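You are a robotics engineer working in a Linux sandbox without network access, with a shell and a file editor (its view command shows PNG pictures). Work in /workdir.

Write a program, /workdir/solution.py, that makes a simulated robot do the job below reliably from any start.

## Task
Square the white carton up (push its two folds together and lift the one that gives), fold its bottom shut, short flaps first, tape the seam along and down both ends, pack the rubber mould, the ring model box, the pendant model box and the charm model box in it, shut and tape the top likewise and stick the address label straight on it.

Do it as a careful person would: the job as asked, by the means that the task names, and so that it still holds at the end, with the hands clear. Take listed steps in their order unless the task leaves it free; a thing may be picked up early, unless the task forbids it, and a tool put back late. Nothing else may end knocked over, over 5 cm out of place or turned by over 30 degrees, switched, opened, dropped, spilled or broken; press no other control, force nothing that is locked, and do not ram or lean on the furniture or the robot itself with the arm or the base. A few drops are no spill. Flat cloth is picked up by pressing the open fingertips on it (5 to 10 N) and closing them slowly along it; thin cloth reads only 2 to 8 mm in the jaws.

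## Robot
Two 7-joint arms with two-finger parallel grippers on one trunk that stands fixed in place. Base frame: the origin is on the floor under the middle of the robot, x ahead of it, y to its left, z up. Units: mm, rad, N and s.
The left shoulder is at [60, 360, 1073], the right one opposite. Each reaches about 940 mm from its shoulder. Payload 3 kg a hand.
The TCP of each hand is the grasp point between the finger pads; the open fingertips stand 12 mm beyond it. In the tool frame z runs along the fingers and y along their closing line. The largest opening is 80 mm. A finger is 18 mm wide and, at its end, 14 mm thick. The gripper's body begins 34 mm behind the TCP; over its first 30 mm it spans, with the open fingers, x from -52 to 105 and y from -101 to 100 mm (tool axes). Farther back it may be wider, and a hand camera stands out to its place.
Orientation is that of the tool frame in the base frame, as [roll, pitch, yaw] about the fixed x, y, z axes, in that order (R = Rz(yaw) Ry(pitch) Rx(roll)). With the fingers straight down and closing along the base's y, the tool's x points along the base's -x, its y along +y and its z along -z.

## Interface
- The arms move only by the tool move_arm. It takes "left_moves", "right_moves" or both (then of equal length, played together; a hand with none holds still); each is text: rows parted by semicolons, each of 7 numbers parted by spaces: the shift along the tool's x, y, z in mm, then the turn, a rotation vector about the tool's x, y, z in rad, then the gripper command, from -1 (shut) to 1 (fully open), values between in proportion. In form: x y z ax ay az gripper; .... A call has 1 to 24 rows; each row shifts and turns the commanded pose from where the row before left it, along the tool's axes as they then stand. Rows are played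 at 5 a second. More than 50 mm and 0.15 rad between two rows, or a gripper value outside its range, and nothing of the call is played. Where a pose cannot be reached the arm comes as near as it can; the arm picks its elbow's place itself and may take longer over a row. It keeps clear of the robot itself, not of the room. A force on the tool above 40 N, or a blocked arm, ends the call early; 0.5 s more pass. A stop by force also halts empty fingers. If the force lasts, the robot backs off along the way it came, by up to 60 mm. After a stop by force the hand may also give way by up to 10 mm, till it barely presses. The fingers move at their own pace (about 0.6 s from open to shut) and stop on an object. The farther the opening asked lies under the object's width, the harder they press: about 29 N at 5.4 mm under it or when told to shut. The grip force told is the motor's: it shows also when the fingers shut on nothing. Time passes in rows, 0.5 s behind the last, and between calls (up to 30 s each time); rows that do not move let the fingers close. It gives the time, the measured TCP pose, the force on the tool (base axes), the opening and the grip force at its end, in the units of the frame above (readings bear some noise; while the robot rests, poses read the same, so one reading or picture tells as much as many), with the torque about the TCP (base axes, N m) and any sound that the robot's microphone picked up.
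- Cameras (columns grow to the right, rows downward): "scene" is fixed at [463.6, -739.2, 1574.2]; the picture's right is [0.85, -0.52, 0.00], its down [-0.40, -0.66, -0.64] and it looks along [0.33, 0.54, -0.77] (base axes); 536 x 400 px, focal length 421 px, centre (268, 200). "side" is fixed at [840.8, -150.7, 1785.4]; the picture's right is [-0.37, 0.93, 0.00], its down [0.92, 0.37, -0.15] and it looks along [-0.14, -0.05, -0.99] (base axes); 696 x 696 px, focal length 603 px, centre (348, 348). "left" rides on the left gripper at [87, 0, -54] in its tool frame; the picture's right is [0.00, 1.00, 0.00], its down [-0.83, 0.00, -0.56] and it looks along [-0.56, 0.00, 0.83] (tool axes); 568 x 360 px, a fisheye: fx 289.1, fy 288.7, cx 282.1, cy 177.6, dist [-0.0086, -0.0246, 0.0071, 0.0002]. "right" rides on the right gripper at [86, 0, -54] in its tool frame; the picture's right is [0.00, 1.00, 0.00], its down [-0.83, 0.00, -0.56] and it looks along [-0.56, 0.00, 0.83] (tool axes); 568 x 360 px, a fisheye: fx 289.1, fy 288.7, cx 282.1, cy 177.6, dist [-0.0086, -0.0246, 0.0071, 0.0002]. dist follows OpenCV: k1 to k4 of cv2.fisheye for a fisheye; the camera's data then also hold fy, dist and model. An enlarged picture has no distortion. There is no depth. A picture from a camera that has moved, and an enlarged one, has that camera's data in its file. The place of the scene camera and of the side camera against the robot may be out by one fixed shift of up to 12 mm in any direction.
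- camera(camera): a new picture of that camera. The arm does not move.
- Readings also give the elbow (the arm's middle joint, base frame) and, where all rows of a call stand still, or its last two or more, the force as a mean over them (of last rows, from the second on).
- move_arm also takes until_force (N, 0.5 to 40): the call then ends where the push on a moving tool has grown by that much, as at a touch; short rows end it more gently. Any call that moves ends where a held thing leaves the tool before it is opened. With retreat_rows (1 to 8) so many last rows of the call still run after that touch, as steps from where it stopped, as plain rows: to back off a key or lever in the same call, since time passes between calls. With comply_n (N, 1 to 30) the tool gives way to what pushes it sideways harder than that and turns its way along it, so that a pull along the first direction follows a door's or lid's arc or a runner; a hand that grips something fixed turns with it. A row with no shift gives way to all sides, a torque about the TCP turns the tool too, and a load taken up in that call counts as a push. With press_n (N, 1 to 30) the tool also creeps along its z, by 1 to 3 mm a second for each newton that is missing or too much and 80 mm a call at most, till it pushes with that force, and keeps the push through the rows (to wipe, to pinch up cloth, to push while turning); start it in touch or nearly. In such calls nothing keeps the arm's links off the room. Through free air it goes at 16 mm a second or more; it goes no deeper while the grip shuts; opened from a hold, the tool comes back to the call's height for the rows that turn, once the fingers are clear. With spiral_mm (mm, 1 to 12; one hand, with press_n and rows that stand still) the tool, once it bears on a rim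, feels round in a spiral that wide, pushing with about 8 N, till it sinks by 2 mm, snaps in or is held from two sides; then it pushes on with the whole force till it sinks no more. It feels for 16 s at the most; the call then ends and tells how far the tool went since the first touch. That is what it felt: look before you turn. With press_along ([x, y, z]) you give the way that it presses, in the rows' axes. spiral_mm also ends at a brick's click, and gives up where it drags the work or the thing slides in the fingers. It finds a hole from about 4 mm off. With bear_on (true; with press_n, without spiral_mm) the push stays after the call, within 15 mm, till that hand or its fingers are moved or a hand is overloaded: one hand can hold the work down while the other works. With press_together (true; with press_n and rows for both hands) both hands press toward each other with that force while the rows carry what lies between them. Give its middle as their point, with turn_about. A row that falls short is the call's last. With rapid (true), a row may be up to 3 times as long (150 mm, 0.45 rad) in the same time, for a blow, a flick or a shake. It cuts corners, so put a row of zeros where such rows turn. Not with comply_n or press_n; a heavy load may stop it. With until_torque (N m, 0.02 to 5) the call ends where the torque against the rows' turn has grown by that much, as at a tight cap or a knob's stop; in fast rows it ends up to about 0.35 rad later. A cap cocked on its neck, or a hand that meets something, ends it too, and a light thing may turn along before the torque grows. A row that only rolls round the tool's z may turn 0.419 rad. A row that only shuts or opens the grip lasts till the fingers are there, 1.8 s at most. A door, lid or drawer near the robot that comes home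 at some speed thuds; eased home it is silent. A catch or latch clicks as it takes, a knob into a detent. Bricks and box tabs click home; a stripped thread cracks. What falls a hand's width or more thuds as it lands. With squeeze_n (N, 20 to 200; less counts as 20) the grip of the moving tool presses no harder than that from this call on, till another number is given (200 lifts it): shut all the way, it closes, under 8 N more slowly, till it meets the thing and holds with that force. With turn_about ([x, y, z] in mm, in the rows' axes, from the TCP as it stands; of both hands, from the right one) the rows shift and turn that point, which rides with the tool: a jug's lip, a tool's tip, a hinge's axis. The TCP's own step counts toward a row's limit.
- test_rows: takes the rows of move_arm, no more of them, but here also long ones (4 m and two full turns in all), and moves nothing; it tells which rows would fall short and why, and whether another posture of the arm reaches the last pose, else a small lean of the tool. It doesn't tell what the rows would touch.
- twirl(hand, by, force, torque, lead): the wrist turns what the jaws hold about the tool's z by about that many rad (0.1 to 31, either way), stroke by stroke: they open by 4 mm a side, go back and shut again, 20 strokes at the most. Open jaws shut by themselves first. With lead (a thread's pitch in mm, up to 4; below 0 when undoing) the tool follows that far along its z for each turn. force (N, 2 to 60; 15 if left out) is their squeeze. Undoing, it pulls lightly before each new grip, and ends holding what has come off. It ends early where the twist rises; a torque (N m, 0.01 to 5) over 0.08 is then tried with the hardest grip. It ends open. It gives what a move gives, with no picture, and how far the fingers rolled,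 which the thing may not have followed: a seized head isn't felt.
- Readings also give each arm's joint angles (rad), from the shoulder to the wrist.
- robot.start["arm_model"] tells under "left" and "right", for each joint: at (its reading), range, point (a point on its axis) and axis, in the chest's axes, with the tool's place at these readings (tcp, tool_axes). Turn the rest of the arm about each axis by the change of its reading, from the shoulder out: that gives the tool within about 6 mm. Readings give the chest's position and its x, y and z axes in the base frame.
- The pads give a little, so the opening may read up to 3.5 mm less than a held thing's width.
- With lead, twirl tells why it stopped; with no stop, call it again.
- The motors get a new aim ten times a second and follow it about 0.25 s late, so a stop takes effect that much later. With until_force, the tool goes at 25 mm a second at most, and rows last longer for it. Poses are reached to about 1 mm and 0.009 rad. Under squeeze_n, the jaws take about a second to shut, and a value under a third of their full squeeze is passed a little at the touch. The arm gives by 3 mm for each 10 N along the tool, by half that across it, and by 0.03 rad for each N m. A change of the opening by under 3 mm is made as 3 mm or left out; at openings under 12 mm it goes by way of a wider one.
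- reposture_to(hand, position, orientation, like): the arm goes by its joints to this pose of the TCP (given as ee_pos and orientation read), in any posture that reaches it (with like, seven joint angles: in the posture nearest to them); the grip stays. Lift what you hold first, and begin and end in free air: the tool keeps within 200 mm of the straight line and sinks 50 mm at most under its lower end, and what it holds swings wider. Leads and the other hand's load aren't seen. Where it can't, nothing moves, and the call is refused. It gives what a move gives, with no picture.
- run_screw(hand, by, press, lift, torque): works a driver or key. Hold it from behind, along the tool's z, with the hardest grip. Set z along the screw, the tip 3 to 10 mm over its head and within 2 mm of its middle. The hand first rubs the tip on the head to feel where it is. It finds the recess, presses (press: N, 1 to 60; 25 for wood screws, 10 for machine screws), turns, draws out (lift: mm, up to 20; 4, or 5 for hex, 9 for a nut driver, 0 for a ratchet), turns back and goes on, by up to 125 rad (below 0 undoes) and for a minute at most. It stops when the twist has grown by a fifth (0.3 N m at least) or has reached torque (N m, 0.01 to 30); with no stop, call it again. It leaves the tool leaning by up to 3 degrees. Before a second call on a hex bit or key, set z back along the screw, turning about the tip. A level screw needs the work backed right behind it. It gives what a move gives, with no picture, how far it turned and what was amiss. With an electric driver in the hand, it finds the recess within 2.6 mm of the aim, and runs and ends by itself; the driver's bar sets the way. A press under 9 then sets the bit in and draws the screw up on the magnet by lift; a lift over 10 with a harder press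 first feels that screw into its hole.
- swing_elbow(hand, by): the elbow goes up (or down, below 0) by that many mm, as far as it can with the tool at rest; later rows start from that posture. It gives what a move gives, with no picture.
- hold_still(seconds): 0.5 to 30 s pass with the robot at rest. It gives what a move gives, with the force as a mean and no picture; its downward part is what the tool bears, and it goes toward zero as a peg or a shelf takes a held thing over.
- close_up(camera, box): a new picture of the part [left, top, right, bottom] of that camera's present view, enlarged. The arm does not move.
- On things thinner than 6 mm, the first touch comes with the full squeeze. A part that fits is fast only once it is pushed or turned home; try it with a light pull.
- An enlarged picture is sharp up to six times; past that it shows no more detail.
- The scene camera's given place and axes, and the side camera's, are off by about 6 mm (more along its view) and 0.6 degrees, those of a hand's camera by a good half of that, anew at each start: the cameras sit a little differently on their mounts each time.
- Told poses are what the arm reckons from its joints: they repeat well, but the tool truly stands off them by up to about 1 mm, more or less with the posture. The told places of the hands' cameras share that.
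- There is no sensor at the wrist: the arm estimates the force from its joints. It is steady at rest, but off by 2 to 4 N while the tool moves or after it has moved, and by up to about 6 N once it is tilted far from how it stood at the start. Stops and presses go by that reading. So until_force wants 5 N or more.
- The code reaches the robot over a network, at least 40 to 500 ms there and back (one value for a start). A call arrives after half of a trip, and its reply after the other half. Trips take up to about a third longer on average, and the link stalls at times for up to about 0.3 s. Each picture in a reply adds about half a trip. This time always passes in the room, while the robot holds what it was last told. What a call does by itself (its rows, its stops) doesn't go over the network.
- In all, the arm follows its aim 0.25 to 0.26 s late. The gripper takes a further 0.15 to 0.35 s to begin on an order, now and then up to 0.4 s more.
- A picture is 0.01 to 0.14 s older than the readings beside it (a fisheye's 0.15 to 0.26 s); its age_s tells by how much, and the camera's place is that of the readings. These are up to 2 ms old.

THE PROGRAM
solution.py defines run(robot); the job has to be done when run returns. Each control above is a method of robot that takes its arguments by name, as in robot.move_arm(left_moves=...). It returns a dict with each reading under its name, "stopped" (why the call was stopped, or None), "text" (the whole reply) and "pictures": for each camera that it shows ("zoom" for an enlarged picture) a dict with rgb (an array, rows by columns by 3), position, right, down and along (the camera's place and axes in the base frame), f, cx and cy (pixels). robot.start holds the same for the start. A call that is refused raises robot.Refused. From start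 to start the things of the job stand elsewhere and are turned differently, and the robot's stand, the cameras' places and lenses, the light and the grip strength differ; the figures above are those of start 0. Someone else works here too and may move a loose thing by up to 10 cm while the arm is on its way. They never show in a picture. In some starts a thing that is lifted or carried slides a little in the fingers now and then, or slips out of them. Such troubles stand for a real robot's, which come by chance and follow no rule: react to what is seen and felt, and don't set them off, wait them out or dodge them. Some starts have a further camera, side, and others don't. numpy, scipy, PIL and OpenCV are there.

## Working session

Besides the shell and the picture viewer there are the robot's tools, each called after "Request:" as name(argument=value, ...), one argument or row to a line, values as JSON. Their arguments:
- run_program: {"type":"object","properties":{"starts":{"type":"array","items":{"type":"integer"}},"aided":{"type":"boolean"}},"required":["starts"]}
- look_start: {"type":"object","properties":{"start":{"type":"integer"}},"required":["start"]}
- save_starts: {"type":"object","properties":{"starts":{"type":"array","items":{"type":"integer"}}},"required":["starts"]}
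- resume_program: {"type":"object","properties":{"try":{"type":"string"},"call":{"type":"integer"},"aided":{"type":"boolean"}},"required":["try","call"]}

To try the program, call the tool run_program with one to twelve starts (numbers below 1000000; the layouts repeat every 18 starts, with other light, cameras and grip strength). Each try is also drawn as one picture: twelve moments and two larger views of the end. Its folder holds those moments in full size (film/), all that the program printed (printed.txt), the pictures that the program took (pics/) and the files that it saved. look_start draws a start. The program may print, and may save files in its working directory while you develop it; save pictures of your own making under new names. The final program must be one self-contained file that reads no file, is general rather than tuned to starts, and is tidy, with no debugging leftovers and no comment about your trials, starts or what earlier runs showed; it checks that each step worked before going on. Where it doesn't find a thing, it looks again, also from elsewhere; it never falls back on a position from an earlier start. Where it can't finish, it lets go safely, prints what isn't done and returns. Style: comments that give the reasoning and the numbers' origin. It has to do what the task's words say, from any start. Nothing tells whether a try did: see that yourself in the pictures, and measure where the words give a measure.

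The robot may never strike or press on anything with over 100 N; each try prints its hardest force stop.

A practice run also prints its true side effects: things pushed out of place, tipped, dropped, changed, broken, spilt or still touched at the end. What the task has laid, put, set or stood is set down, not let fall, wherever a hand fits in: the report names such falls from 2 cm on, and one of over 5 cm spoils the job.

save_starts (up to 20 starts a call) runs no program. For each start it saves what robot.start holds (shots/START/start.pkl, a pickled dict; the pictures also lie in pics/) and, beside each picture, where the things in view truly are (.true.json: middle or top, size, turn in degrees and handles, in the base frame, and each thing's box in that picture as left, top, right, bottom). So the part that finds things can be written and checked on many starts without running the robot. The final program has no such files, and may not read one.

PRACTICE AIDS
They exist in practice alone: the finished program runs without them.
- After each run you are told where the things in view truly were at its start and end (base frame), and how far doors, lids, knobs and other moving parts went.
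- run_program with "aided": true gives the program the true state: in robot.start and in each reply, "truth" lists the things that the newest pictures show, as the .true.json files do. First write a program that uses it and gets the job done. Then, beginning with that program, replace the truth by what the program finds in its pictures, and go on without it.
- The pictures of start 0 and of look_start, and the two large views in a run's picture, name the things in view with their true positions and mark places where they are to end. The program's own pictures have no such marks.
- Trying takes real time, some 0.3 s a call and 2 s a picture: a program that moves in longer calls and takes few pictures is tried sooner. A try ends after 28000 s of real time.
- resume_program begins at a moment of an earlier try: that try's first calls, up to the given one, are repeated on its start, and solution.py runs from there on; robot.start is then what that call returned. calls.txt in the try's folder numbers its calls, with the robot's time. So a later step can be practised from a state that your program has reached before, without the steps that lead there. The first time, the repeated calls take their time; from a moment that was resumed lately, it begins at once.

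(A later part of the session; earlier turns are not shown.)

```bash
cd /workdir && cat src/c_sight.py
```

```text
# ---------------------------------------------------------------- sight

CELL = 1.25     # mm a cell of the plan, about a pixel of a hand camera at working distance
PLAN = np.dstack(np.mgrid[200:1200:CELL, -950:650:CELL])    # all that the hands can reach

# Colours as log(red / green) and log(blue / green), less the same of the bench top,
# which takes out each camera's exposure and colour cast.
HUES = {"bench": (0, 0), "grey": (-0.26, 0.32), "green": (-0.75, -0.11), "red": (0.6, 0.23),
        "blue": (-0.57, 0.76), "amber": (0.04, -0.5)}


def plan(z, stride=1):
    return np.insert(PLAN[::stride, ::stride], 2, z, axis=2)


def sample(image, pixels):
    return cv2.remap(image, pixels.astype(np.float32), None, cv2.INTER_LINEAR)


class Picture:
    """A hand camera's picture without distortion; seen marks what the robot doesn't hide."""

    def __init__(self, data, hand):
        self.hand = hand
        self.told = Pose(data["position"], np.column_stack([data[k] for k in ("right", "down", "along")]))
        self.pose, self.f = self.told, data["f"]
        self.rgb, self.centre = data["rgb"], vec(data["cx"], data["cy"])
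        self.seen = np.ones(self.rgb.shape[:2], np.float32)
        if data.get("model") == "fisheye":
            self.centre = vec(420, 280)
            lens = np.array([[self.f, 0, data["cx"]], [0, data["fy"], data["cy"]], Z])
            plain = np.array([[self.f, 0, 420], [0, self.f, 280], Z])
            pixels = np.dstack(cv2.fisheye.initUndistortRectifyMap(
                lens, vec(*data["dist"]), np.eye(3), plain, (840, 560), cv2.CV_32FC1))
            self.rgb, self.seen = sample(self.rgb, pixels), sample(self.seen, pixels)

    def project(self, points):
        local = self.pose.inverse() @ points
        return self.centre + self.f * local[..., :2] / np.maximum(local[..., 2:], 5)

    def outline(self, shape):
        image = np.zeros(self.seen.shape, np.float32)
        for corners in self.project(shape):
            cv2.fillConvexPoly(image, cv2.convexHull(np.int32(corners * 16)), 1, shift=4)
        return image

    def hide(self, shape):
        self.seen = self.seen * (1 - self.outline(shape))

    def sort_colours(self, bench):
        """Shares each pixel out among the colours; grey is white where it outshines the bench."""
        light = np.log((cv2.GaussianBlur(np.float32(self.rgb), (0, 0), 0.6) + 2) / np.float32(bench + 2))
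        hue = light[..., ::2] - light[..., 1:2]
        self.shade = cv2.GaussianBlur(np.dstack([light[..., 1], 1.5 * hue]), (0, 0), 0.7)
        shares = softmax([-30 * ((hue - np.float32(h)) ** 2).sum(-1) for h in HUES.values()], axis=0)
        self.colours = dict(zip(HUES, shares))
        # A blurred border passes through other hues on its way to the bench's.
        for name in ("green", "red", "blue", "amber"):
            self.colours[name] = np.minimum(cv2.dilate(self.colours[name], np.ones((5, 5))), 1 - shares[0])
        self.colours["white"] = self.colours["grey"] * expit(15 * light[..., 1])
        self.colours["dark"] = self.colours["grey"] - self.colours["white"]

    def edges(self, shape, colour, reach):
        """How much the picture shows of an edge at each mm across the visible edges of a shape.

        With a colour, only the outline counts, and only where that colour ends. Gives which
        points of the rim were used, their normals (in mm a pixel) and the strengths.
        """
        points, ways, owners = rim(shape)
        pixels = self.project(points)[:, None]
        normal = unit(self.project(points + ways)[:, None] - pixels)[..., ::-1] * (1, -1)
        used = sample(cv2.erode(self.seen, np.ones((9, 9))), pixels)[:, 0] > 0.99
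        if colour:
            inside = self.outline(shape)
            sense = sample(inside, pixels - 2.5 * normal) - sample(inside, pixels + 2.5 * normal)
            used &= np.abs(sense[:, 0]) > 0.9
            normal = normal * np.sign(sense)[..., None]
        used &= ~screened(points, owners, self.pose.p, shape)
        pixels, normal = pixels[used], normal[used]
        scale = norm(points[used] - self.pose.p)[:, None, None] / self.f
        line = pixels + np.arange(-reach, reach + 1)[:, None] * normal / scale
        strength = np.zeros(line.shape[:2])
        if used.any():
            image = self.colours[colour] if colour else self.shade
            drop = sample(image, line - 1.3 * normal) - sample(image, line + 1.3 * normal)
            strength = np.maximum(drop, 0) if colour else 1 - np.exp(-(norm(drop) / 0.12) ** 2)
            strength *= sample(cv2.erode(self.seen, np.ones((7, 7))), line)
        return used, (normal * scale)[:, 0], strength


def rim(shape):
    """Points every 5 mm along a shape's edges, the directions of the edges there, and their boxes."""
    start, end = shape[:, EDGES].reshape(-1, 2, 3).transpose(1, 0, 2)
    count = norm(end - start).round() // 5
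    edge, step = np.nonzero(np.arange(count.max()) < count[:, None])
    way = (end - start)[edge]
    return start[edge] + way * ((step + 0.5) / count[edge])[:, None], unit(way), edge // len(EDGES)


def screened(points, owners, eye, shape):
    """Which points of a shape's rim lie behind one of its boxes, or where another joins on."""
    hidden = np.zeros(len(points), bool)
    for k, corners in enumerate(shape):
        sides = corners[[4, 2, 1]] - corners[0]
        start, way = np.array([points - corners[0], unit(eye - points)]) @ np.linalg.inv(sides)
        grown = np.where(owners == k, -0.05, 0.3)[:, None] / norm(sides)
        cuts = np.sort(np.array([-grown - start, 1 + grown - start]) / (way + 1e-9), axis=0)
        hidden |= cuts[1].min(1) > np.maximum(cuts[0].max(1), 0)
    return hidden


def climb(changes, slopes, offsets, strength, blurs):
    """Moves several sets of changes uphill in edge strength; gives the one that ends highest.

    A change shifts each point across its edge by offsets + change @ slopes. The points are
    drawn to the edges near them, as far as the blur reaches; those with none near don't count.
    """
    steps = np.arange(strength.shape[1])
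    for blur in blurs:
        soft = gaussian_filter1d(np.dstack([strength, strength * steps]), blur, axis=1, mode="constant")
        floor = 0.2 / (1 + blur)
        for _ in range(6):
            across = offsets + changes @ slopes
            mass, moment = sample(soft, np.dstack([across, np.indices(across.shape)[1]])).transpose(2, 0, 1)
            square = (slopes * (mass / (mass + floor))[:, None]) @ slopes.T + blur ** 2 * np.eye(len(slopes))
            pull = ((moment - mass * offsets) / (mass + floor)) @ slopes.T
            changes = np.linalg.solve(square, pull[..., None])[..., 0]
    return changes[np.argmax(np.log(mass + floor).sum(1) - norm(changes) ** 2 / 2)]


def fit(model, guess, spread, pictures, colour=None):
    """Varies the numbers of model(numbers), a shape, till its edges lie on those in the pictures.

    spread tells how far each number may be off; the first is a length. Gives the numbers and
    the share of the edges that fit.
    """
    rng, change = np.random.default_rng(0), np.zeros(len(guess))
    for width, tries in ((1, 60), (0.6, 30), (0.2, 6), (0, 1)):
        numbers, reach = guess + change * spread, int(4 * width * spread[0]) + 6
        shape = model(numbers)
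        points, ways, _ = rim(shape)
        varied = np.array([rim(model(numbers + 0.01 * step))[0] for step in np.diag(spread)])
        used, normals, strength = zip(*[picture.edges(shape, colour, reach) for picture in pictures])
        slopes = np.hstack([((picture.project(varied[:, u]) - picture.project(points[u])) * n).sum(-1) / 0.01
                            for picture, u, n in zip(pictures, used, normals)])
        strength = np.vstack(strength)
        if len(strength) < 8:
            return guess, 0
        few = slice(None, None, len(strength) * tries // 20000 + 1)
        change = climb(change + width * rng.normal(size=(tries, len(guess))), slopes[:, few],
                       (reach - change @ slopes)[few], strength[few], np.geomspace(1 + width * spread[0] / 2, 1, 4))
    # A shape that is off lengthwise still fits along its sides, so its ends count separately.
    sides = np.abs(np.vstack([ways[u] for u in used]) @ ways[0]) > 0.7
    fits = strength[:, reach - 2:reach + 3].max(1) > 0.35
    return guess + change * spread, min(fits[part].sum() / (part.sum() + 3) for part in (sides, ~sides))


def best_fit(fits, least):
    """The first of some fits that is plainly right, else the best if it reaches that share."""
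    best = None
    plain = least + 0.2
    for found, share in fits:
        if share > least:
            best, least = found, share
        if share > plain:
            break
    return best


def locate(shape, guess, pictures, colour, reach=8, rise=0):
    """Fits the pose of a shape that stands upright, its height within rise."""
    swing = min(np.degrees(reach / norm(shape[..., :2]).max()), 20)
    numbers, share = fit(lambda v: spot(*v) @ shape, vec(*guess.p, guess.yaw),
                         vec(reach, reach, rise, swing), pictures, colour)
    return spot(*numbers), share


def shown(pictures, points, *colours):
    """For a table of points, the share of the pictures seeing them that show such colours."""
    both = 0
    for picture in pictures:
        share = sum(picture.colours[name] for name in colours)
        both += sample(np.dstack([share * picture.seen, picture.seen]), picture.project(points))
    return both[..., 0] / (both[..., 1] + 0.05)


def search(shape, pictures, colour, z, taken):
    """The poses at which a shape's top best covers a colour, with bench or floor round it.

    White amid the colour counts too, as the boxes bear labels. A thing's sides show in some
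    pictures only, which squaring the shares plays down. Nothing is sought within the shape taken.
    """
    half, cells = np.ptp(shape, (0, 1))[:2] / 2, plan(z + shape[..., 2].max(), 2)
    amid = cv2.morphologyEx(shown(pictures, cells, colour), cv2.MORPH_CLOSE, np.ones((17, 17)))
    inner = amid * shown(pictures, cells, *{colour, "white"}) * (distances(cells, taken) > 0)
    outer = shown(pictures, cells, "bench", "dark")
    count = int((norm(half) + 20) / CELL / 2)
    grid = 2 * CELL * np.dstack(np.mgrid[-count:count + 1, -count:count + 1])
    scores = []
    for yaw in range(0, 180, 6):
        beyond = (np.abs(grid @ turn(Z, yaw)[:2, :2]) - half).max(-1)
        top, ring = beyond < 0, np.abs(beyond - 10) < 5
        scores.append(cv2.filter2D(inner, -1, top / top.sum()) * cv2.filter2D(outer, -1, ring / ring.sum()))
    best, yaws = np.max(scores, axis=0), 6 * np.argmax(scores, axis=0)
    for _ in range(4):
        cell = np.unravel_index(best.argmax(), best.shape)
        yield spot(*cells[cell][:2], z, yaws[cell])
        best[norm(cells - cells[cell]) < 20] = 0


def shared_details(pictures, z):
    """Pairs of pictures that show the same detail, and their lines of sight to it.

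    Details are matched in plans at a rough bench height z, where they look alike from all sides.
    """
    sift, rays, looks = cv2.SIFT_create(1500, contrastThreshold=0.015), [], []
    for picture in pictures:
        pixels = picture.project(plan(z))
        seen = cv2.erode(np.uint8(sample(picture.seen, pixels) > 0.99), np.ones((15, 15)))
        keys, look = sift.detectAndCompute(sample(picture.rgb, pixels), seen)
        places = np.array([[*(PLAN[0, 0] + CELL * vec(*key.pt[::-1])), z] for key in keys])
        rays.append(unit(picture.pose.inverse() @ places))
        looks.append(look)
    views, local = [], []
    for i, j in zip(*np.triu_indices(len(pictures), 1)):
        for best, second in cv2.BFMatcher().knnMatch(looks[i], looks[j], 2):
            if best.distance < 0.75 * second.distance:
                views.append((i, j))
                local.append((rays[i][best.queryIdx], rays[j][best.trainIdx]))
    return np.array(views), np.array(local)


def calibrate(pictures, views, local, rise=None):
    """How the hand cameras sit on their mounts, and the places of the details they share.

    Lines of sight to a detail must meet. That says little about the height of it all;
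    rise tells by how much a touch has found it higher.
    """
    def mounts(x):
        # In units of the stated mounting errors, 3 mm and 0.35 degrees.
        return {hand: Pose(3 * v[:3], Rotation.from_rotvec(0.006 * v[3:]).as_matrix())
                for hand, v in zip(HANDS, x.reshape(2, 6))}

    def meet(x):
        cameras = [picture.told @ mounts(x)[picture.hand] for picture in pictures]
        a, b = np.array([camera.p for camera in cameras])[views.T]
        u, v = np.einsum("nkij,nkj->kni", np.array([camera.R for camera in cameras])[views], local)
        normal = np.cross(u, v)
        far = (np.cross(b - a, v) * normal).sum(1) / norm(normal) ** 2
        return ((b - a) * unit(normal)).sum(1), a + far[:, None] * u

    x = np.zeros(12)
    for gate in (15, 4, 1.5):
        close = np.abs(meet(x)[0]) < gate
        views, local = views[close], local[close]
        x = least_squares(lambda x: np.append(meet(x)[0], 0.5 * x), x, loss="soft_l1", f_scale=gate / 3).x
    if rise is not None:
        level = meet(x)[1][:, 2] + rise
        x = least_squares(lambda x: np.r_[meet(x)[0], 0.5 * x, 30 * np.median(meet(x)[1][:, 2] - level)], x).x
    return mounts(x), meet(x)[1]
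```

```bash
cd /workdir && cat src/d_paths.py src/e_eyes.py
```

```text
# ---------------------------------------------------------------- hand paths
# Each is given in the frame of the thing worked on, so that the same path serves to choose
# a place for the work and to do it. The squared carton's frame lies amid its walls, x along
# its length (away from the robot), y to the left, z up.

LENGTH, WIDTH, BOARD, FLAP = 210, 150, 3.5, 75      # inside; the wall creases are inside, too
LONG_CREASE, SHORT_CREASE = 48, 44.5                # the flaps' creases, from the walls' middle
RIM = LONG_CREASE + FLAP                            # the edge of an upright long flap
LID = LONG_CREASE + BOARD / 2                       # the outside of a shut end
OUTER = vec(LENGTH / 2 + BOARD, WIDTH / 2 + BOARD)  # the outside of the walls
FLAT = LENGTH + WIDTH + 1                           # fold to fold, as delivered
TIP = 12                                            # fingertips beyond the TCP
SIDE = {"left": 1, "right": -1}


def fingertips(point, toward, tilt):
    """A leaning hand whose lowest fingertip edge (the tips are 18 wide) is at a height."""
    return Pose(point + 9 * abs(sin(tilt)) * Z, lean(toward, tilt)).back(TIP)


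def dragging(height):
    """Ways to bear on the middle of the flat or shut carton. Only upright pads grip card."""
    return [fingertips(height * Z, toward, 0) for toward in (Y, X, -Y, -X)]


def pinching():
    """Ways to take the open carton by an upright long flap, 15 mm below its edge."""
    return [Pose(vec(0, side * (OUTER[1] - BOARD / 2), RIM - 15), lean(toward, 0))
            for toward in (X, -X) for side in (-1, 1)]


SLIDE = 80      # the carton slides along as it opens, which leaves both hands room at its ends
OPENING = (0, 2, 8, 8.3, 8.6, 9, 10, 12, 14, 16, 20, *range(24, 91, 6))


def squaring(hand, angle):
    """A hand on its fold of the carton opened by an angle (frame: under the flat carton's middle).

    The right fingers lean, so that the fold rides on them and can turn. The squeeze of
    10 mm (20 N) makes the carton open rather than lift, and is eased once it has. From
    54 degrees on the wall bears on the block on the left hand's back instead; that hand
    rises a little faster than the wall, which would else wedge under it.
    """
    squeeze = np.interp(angle, [0, 2, 8, 9, 16, 40, 66, 90], [0, 3, 3, 10, 10, 3, 5, 3]) * X
    fold = (np.interp(angle, [20, 72], [0, SLIDE]) - FLAT / 2) * X
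    wall = X * cos(angle) + Z * sin(angle)
    proud = BOARD * sin(angle) * X
    if hand == "right":
        foot = vec(LENGTH + 7, 0, np.interp(angle, [0, 2, 20, 60], [15, 10, 10, 13]))
        return Pose(fold + foot + WIDTH * wall + proud - squeeze, lean(-X, -15))
    R = lean(X, np.clip((angle - 50) / 4, 0, 10))
    if angle < 54:
        return Pose(fold + vec(-9, 0, np.interp(angle, [36, 42, 48], [15, 16, 20])) + squeeze, R)
    return Pose(fold + 8 * Z + 66 * wall - proud + squeeze - R @ vec(-46, 0, -38), R)


LYING = Pose(vec(SLIDE + (LENGTH - FLAT) / 2, 0, OUTER[1]), turn(X, 90))    # where squaring leaves it


def locking():
    """The left hand folds in the near short flap of the lying carton.

    The hand is nearly level, with the upper long flap between palm and camera, and turns
    toward the opening so that the palm stays off the wall's edge. Its fingertip's corner
    pushes 45 to 37 mm from the crease.
    """
    path = []
    for angle in range(-20, 101, 10):
        R = turn(X, -90) @ lean(-turn(Z, np.clip(angle / 2 - 15, 0, 35)) @ X, -82)
        corner = vec(-OUTER[0], 20, SHORT_CREASE) + (45 - angle / 12) * vec(sin(angle), 0, cos(angle))
        path.append(Pose(corner - R @ vec(0, -14, TIP), R))
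    return [path[0].back(15) + 170 * Y, path[0].back(15)] + path


def rolled(carton, axis, angle, shape):
    """A carton's pose turned about a level axis through it, and resting on the bench again."""
    turned = Pose(carton.p, turn(axis, angle) @ carton.R)
    return turned + ((carton @ shape)[..., 2].min() - (turned @ shape)[..., 2].min()) * Z


def rolling(hand, carton, axis, angle, shape, grasp):
    """One of two level hands that take the carton between them and roll its top away.

    axis points to the left hand, grasp is that hand's point on the carton. The cameras start
    underneath, as only then the wrists have half a turn to go. The hands rock on their
    fingertips by 6 degrees to keep camera and wrist off the bench. 4 mm of squeeze a side
    make 9 N. Gives approach, carry and retreat.
    """
    inward, point = -SIDE[hand] * axis, carton.R @ grasp
    point = point - (point @ axis) * (axis + inward)
    grip = carton.inverse() @ Pose(carton.p + point, axes(inward, np.cross(Z, inward)))

    def hold(roll, lift, gap):
        rocked = grip @ Pose(0 * Z, turn(Y, 6 * cos(roll)))
        return (rolled(carton, axis, roll, shape) @ rocked).back(TIP) + (lift * Z - gap * inward)

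    return ([hold(0, 130, 45), hold(0, 0, 25), hold(0, 0, -3.5)],
            [hold(roll, 14, -3.5) for roll in range(0, angle + 1, 10)] + [hold(angle, 1, -3.5)],
            [hold(angle, 1, 25), hold(angle, 130, 45)])


def creasing(end):
    """The right hand folds a short flap (end: 1 far, -1 near) in by 115 degrees.

    Pushed on its face, a flap would slide the light carton away; so the pads bear on its
    edge and drag that round. The right long flap stands between palm and camera.
    """
    def at(angle, above):
        edge = FLAP * vec(-end * sin(angle), 0, cos(angle))
        inset = np.interp(angle, [60, 115], [0, 10])
        crease = vec(end * (OUTER[0] - BOARD / 2 + inset), -32, SHORT_CREASE)
        return fingertips(crease + edge + above * Z, Y, -8)

    arc = [at(a, np.interp(a, [0, 50], [-4, 0])) for a in range(0, 116, 5)]
    return [at(0, 50), at(0, 8)] + arc + [at(115, 125)]


def holding_short_flaps():
    """The open right hand keeps both short flaps down, leaving the left long flap room."""
    return [fingertips(vec(0, y, SHORT_CREASE + z), Y, -8) for y, z in ((-32, 95), (-34, 50), (-42, -12))]


def folding(hand, angles, radius=70):
    """A hand drags the edge of the long flap on its side round by the ends of its pads.

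    The radius is 5 mm under the flap's, which makes 12 N; past 45 degrees the lower edge
    of the fingertips takes over, on the flap's face.
    """
    inward = -SIDE[hand] * Y

    def flap(angle):
        return Z * cos(angle) + inward * sin(angle)

    crease = LONG_CREASE * Z - (OUTER[1] - BOARD / 2) * inward
    return [Pose(crease + radius * flap(a) - 9 * (flap(max(a, 45)) - flap(45))
                 + np.interp(a, [45, 90], [0, 1]) * Z, lean(inward, 45)).back(13) for a in angles]


def holding_long_flaps():
    """The left hand keeps both long flaps down at the near end, a finger on each."""
    return [fingertips(vec(-57, 0, LID + z), X, 35) for z in (110, 0)]


def steadying():
    """The left pads bear on the lid beside the seam, behind the passing tape gun."""
    return [fingertips(vec(45, 48, LID + z), -Y, 10) for z in (70, 0)]


# The tape gun's frame lies at its roller, x from handle to nose, y toward the blade.
GUN_GRIP = Pose(vec(-184, 33, 0), lean(X, 0))       # the handle, as near the roller as it goes
ROLLER = 13


def gun_at(x, z, swing):
    """The hand with the roller over the seam, the nose down, then swung toward the near end."""
    nose = -Z * cos(swing) - X * sin(swing)
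    return Pose(vec(x, 0, LID + z), np.column_stack([nose, np.cross(-Y, nose), -Y])) @ GUN_GRIP


def taping(far=35, near=-60):
    wall = OUTER[0] + ROLLER
    return [gun_at(*k) for k in (
        (wall + 15, 70, far), (wall + 15, -52, far), (wall - 5, -52, far), (wall - 5, 0, far),
        (100, 11, 25), (60, 9, 15), (-95, 9, -30), (-wall, 0, near), (-wall + 5, -58, near),
        (-wall, -58, -35), (-wall - 25, -58, -35), (-wall - 25, 70, -20))]


def packing(y, camera):
    """Fingers down inside the carton; the palm fits only at its middle, along its length."""
    return [Pose(vec(0, y, z), lean(-camera * Y, 0)) for z in (RIM + 60, -30)]


def labelling(flip, slope, above, ahead=0):
    """The hand that holds the label's near end (label's frame; x away from that end).

    The first 38 mm stay straight in the jaws, sloping down to where the label bends.
    """
    R = axes(X * cos(slope) - Z * sin(slope), flip * (X * sin(slope) + Z * cos(slope)))
    return Pose(vec(ahead - 19, 0, above), R).back(31)


# ---------------------------------------------------------------- finding things

class Thing:
    """What to look for: the colour and shape of a telling part, and the room the whole takes up."""

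    def __init__(self, colour, shape, bulk=None):
        self.colour, self.shape, self.bulk = colour, shape, shape if bulk is None else bulk


# In packing order: the two large boxes go underneath.
GOODS = {"pendant model box": Thing("blue", brick(70, 48, 30)),
         "ring model box": Thing("red", brick(52, 52, 36)),
         "charm model box": Thing("amber", brick(60, 45, 30)),
         "rubber mould": Thing("green", brick(66, 48, 21))}
# The flat carton lies on its left part only. The gun is known by its handle (x toward its
# roll), the feeder by the label on it (x away from the label's free end).
THINGS = {"carton": Thing("white", boxes((-178, 30, -122, 122, 6, 7), (-80, 178, -123, 123, 11, 12),
                                          (-180, 180, -47, 47, 6, 8))),
          "gun": Thing("red", boxes((-64.5, 64.5, -11, 11, 14, 44)),
                       boxes((-66, 70, -12, 12, 0, 46), (66, 178, -30, 82, 0, 59), (150, 242, -48, 25, 0, 59))),
          "feeder": Thing("white", boxes((-57, 57, -38, 38, 74.5, 75)),
                          boxes((-33, 86, -61, 61, 0, 76), (-57, -33, -38, 38, 70, 76))),
          **GOODS}
LEAFLET = Pose(0 * Z, turn(Y, 30)) @ boxes((0, 3, -210, 210, 0, 300))      # an A3 sheet, leaning back
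CAMERA = vec(86.5, 0, -54)      # in the tool frame; it looks 34 degrees past the fingers' direction
# Camera x, y, heading and angle from the vertical. They cover the arms' common reach, and their
# headings differ widely so that they also show how the cameras are mounted.
SURVEY = {"left": ((430, 250, 0, 25), (460, -60, 60, 30), (480, 0, -15, 18), (600, 420, -80, 45)),
          "right": ((500, -240, 10, 22), (600, -200, -75, 35), (430, -520, 0, 25), (600, -580, 80, 45))}


def viewpoint(place, yaw, angle):
    R = lean(turn(Z, yaw) @ X, angle - 34)
    return Pose(place - R @ CAMERA, R)


def carton_shape(lower, upper, skew=90):
    """The opened carton: how far in the flaps of each end are, and the angle between its walls.

    The flaps are listed as far, left, near, right.
    """
    parts = []
    sides = 2 * [(LENGTH / 2, WIDTH / 2, SHORT_CREASE), (WIDTH / 2, LENGTH / 2, LONG_CREASE)]
    for k, (out, half, height) in enumerate(sides):
        side = spot(0, 0, 0, 90 * k)
        parts.append(side @ boxes((out, out + BOARD, -half, half, -height, height)))
        for end, angle in ((-1, lower[k]), (1, upper[k])):
            crease = side @ Pose(vec(out + BOARD / 2, 0, height), turn(Y, -angle))
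            parts.append(crease @ brick(BOARD, 2 * half - 4, FLAP) * (1, 1, end))
    return np.vstack(parts) @ np.array([X, vec(cos(skew), sin(skew), 0), Z])


class Eyes:
    """The hand cameras and what they have found; keeps the rig's picture of the room up to date."""

    def __init__(self, rig):
        self.rig = rig
        self.mounts, self.bench_colour, self.places = {}, {}, {}
        self.top = self.front = self.right = self.left = None
        self.lower = self.upper = self.skew = None      # of the carton, once it is opened

    def shoot(self, hand):
        rig = self.rig
        picture = Picture(rig.robot.camera(camera=hand)["pictures"][hand], hand)
        jaw = rig.opening(hand) / 2
        finger = boxes((-11, 11, jaw - 2, jaw + 19, -34, 13), (-14, 16, jaw - 3, jaw + 35, -34, -12),
                       (-30, 33, 0, 100, -45, -31))
        picture.hide(rig.pose(hand) @ np.vstack([finger, finger * (1, -1, 1)]))
        picture.hide(np.array([ball[:3] + 0.9 * ball[3] * (2 * CORNERS - 1) @ picture.pose.R.T
                               for ball in rig.other_arm(hand)[0]
                               if (picture.pose.inverse() @ ball[:3])[2] > ball[3]]).reshape(-1, 8, 3))
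        if self.mounts:
            picture.pose = picture.told @ self.mounts[hand]
            picture.sort_colours(self.bench_colour[hand])
        return picture

    def look(self, hand, target, yaw, distance=360, angle=35):
        """A picture of a point, from as near that heading as the arm comes with ease."""
        views = []
        for aside in (0, -20, 20, -45, 45, -75, 75):
            for slant in (angle, angle - 15, angle + 10):
                ray = turn(Z, yaw + aside) @ vec(sin(slant), 0, -cos(slant))
                # The fingers hide the far side of the picture, so the camera aims beyond the point.
                views.append([viewpoint(target - distance * ray, yaw + aside, slant + 8)])
        self.rig.travel(hand, *views)
        return self.shoot(hand)

    def look_round(self, hand):
        pictures = []
        for x, y, yaw, angle in SURVEY[hand]:
            self.rig.travel(hand, [viewpoint(vec(x, y, 1180), yaw, angle)])
            pictures.append(self.shoot(hand))
        return pictures

    def survey(self):
        """Calibrates the cameras and finds the bench and all on it."""
        rig = self.rig
        lowest = min(rig.pose(hand).p[2] for hand in HANDS)
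        rig.room["bench"] = boxes((200, 2000, -1500, 1500, 0, min(lowest, 980) - 40))
        rig.park("right")
        pictures = self.look_round("left") + self.look_round("right")
        details = shared_details(pictures, lowest - 270)
        self.mounts, points = calibrate(pictures, *details)
        for hand in HANDS:
            pixels = np.vstack([p.rgb[p.seen > 0.99] for p in pictures if p.hand == hand]).astype(float)
            self.bench_colour[hand] = np.median(pixels[pixels[:, 0] > 1.4 * pixels[:, 2]], axis=0)
        for picture in pictures:
            picture.pose = picture.told @ self.mounts[picture.hand]
            picture.sort_colours(self.bench_colour[picture.hand])
        # The lowest details are those on the flat carton.
        self.top = np.percentile(points[:, 2], 5) - 10
        self.furnish(pictures, points, rise=8)
        seen = np.median([place.p[2] for place in self.places.values()]) - 1

        rig.travel("right", *[[Pose(p + 50 * Z, lean(X, 0)), Pose(p, lean(X, 0))]
                              for p in self.free_spots(vec(500, -400, 0), 50)[:30]])
        self.top = rig.touch("right", -75 * Z).p[2] - TIP - 0.5
        rig.shift("right", 120 * Z)
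        self.mounts, points = calibrate(pictures, *details, rise=self.top - seen)
        for picture in pictures:
            picture.pose = picture.told @ self.mounts[picture.hand]
        self.furnish(pictures, points)

    def furnish(self, pictures, points, rise=0):
        cells = plan(self.top, 2)
        bench = shown(pictures, cells, "bench") > 0.5
        self.front = cells[np.argmax(bench.sum(1) > 0.3 * bench.sum(1).max()), 0, 0]
        self.right, self.left = cells[0, bench.sum(0) > 0.4 * bench.sum(0).max(), 1][[0, -1]]
        # The benches on either side are not mapped; the arms keep above and off them.
        self.rig.room["bench"] = boxes((self.front, 2000, -1500, 1500, 0, self.top))
        self.rig.room["neighbours"] = boxes(*[
            (self.front + back, 2000, edge + side * aside, side * 1500, 0, self.top + height)
            for edge, side in ((self.left, 1), (self.right, -1))
            for back, aside, height in ((0, 30, 45), (300, 100, 280))])
        for name in THINGS:
            self.recognise(name, pictures, rise)
        self.find_leaflet(pictures, points)

    def find_leaflet(self, pictures, points):
        """Its print gives many details in one leaning plane; its outline then gives its ends."""
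        points = points[(points[:, 1] < self.left) & (points[:, 1] > self.right) & (points[:, 0] > self.front)]
        points = points[distances(points, self.rig.obstacles("leaflet")) > 15]
        votes = []
        for yaw in range(-45, 46):
            local = spot(0, 0, self.top, yaw).inverse() @ points
            foot = local[:, 0] - local[:, 2] * sin(30) / cos(30)
            for x in foot[::len(foot) // 40 + 1]:
                along = local[np.abs(foot - x) < 4, 1]
                votes.append((len(along), x, np.percentile(along, [5, 95]).mean(), yaw))
        if votes:
            _, x, y, yaw = max(votes)
            guess = spot(0, 0, self.top, yaw) @ spot(x, y, 0)
            self.rig.room["leaflet"] = locate(LEAFLET, guess, pictures, "white", 40)[0] @ LEAFLET

    def recognise(self, name, pictures, rise=0):
        """Finds a thing in these pictures, where it was or else anywhere; gives its pose or None."""
        if name == "carton" and self.skew:
            return self.measure_carton(pictures)
        thing = THINGS[name]

        def guesses():
            if name in self.places:
                yield spot(*self.places[name].p[:2], self.top, self.places[name].yaw)
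            for guess in search(thing.shape, pictures, thing.colour, self.top, self.rig.obstacles(name)):
                yield self.facing(name, guess, pictures)
                if name in GOODS:
                    yield guess @ spot(0, 0, 0, 70)

        place = best_fit((locate(thing.shape, guess, pictures, thing.colour, 8, rise) for guess in guesses()), 0.55)
        return place and self.place(name, place)

    def place(self, name, pose):
        opened = name == "carton" and self.skew
        bulk = carton_shape(self.lower, self.upper, self.skew) if opened else THINGS[name].bulk
        self.places[name], self.rig.room[name] = pose, pose @ bulk
        return pose

    def measure_carton(self, pictures):
        """Fits the opened carton's pose, skew and upper flaps, from where it was or near there."""
        was = self.places["carton"]

        def pose(numbers):
            return Pose(was.p + vec(*numbers[:2], 0), turn(Z, numbers[2]) @ was.R)

        def model(numbers):
            return pose(numbers) @ carton_shape(self.lower, numbers[4:], numbers[3])

        spread = vec(14, 14, 4, 6, *np.where(self.upper < 89, 14, 0))
        shifts = sorted(np.mgrid[-90:91:45, -90:91:45].reshape(2, -1).T, key=norm)
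        numbers = best_fit((fit(model, vec(*shift, 0, self.skew, *self.upper), spread, pictures)
                            for shift in shifts), 0.65)
        if numbers is not None:
            self.skew, self.upper = numbers[3], numbers[4:]
            return self.place("carton", pose(numbers))

    @staticmethod
    def facing(name, guess, pictures):
        """Settles which way round an oblong lies."""
        def evidence(pose):
            if name == "gun":
                return shown(pictures, pose @ boxes((100, 145, 5, 45, 50, 58)), "red", "amber").mean()
            if name == "feeder":
                return shown(pictures, pose @ boxes((65, 78, -45, 45, 74, 75)), "dark").mean()
            return pose.R[:, 0] @ vec(0.3, -1, 0)

        return max(guess, guess @ spot(0, 0, 0, 180), key=evidence)

    def find(self, name, hand, pictures):
        """Like recognise, but looks again, and then from all round, if the thing isn't seen."""
        place = self.recognise(name, pictures) if pictures else None
        if not place and name in self.places:
            place = self.recognise(name, [self.look(hand, self.places[name].p, 0, 420, 25)])
        place = place or self.recognise(name, self.look_round(hand))
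        if not place:
            raise Trouble("the %s was not found" % name)
        return place

    def free_spots(self, near, margin, swept=()):
        """Points on the bench with so much room round them, the nearest first."""
        points = plan(self.top, 16).reshape(-1, 3)
        points = points[(points[:, 0] > self.front + margin) & (points[:, 1] > self.right + margin)
                        & (points[:, 1] < self.left - margin)]
        room = distances(points, self.rig.obstacles("bench"))
        for ball in swept:
            if ball[2] - ball[3] < self.top + 50:
                room = np.minimum(room, norm(points[:, :2] - ball[:2]) - ball[3])
        return sorted(points[room > margin], key=lambda p: norm((p - near)[:2]))
```

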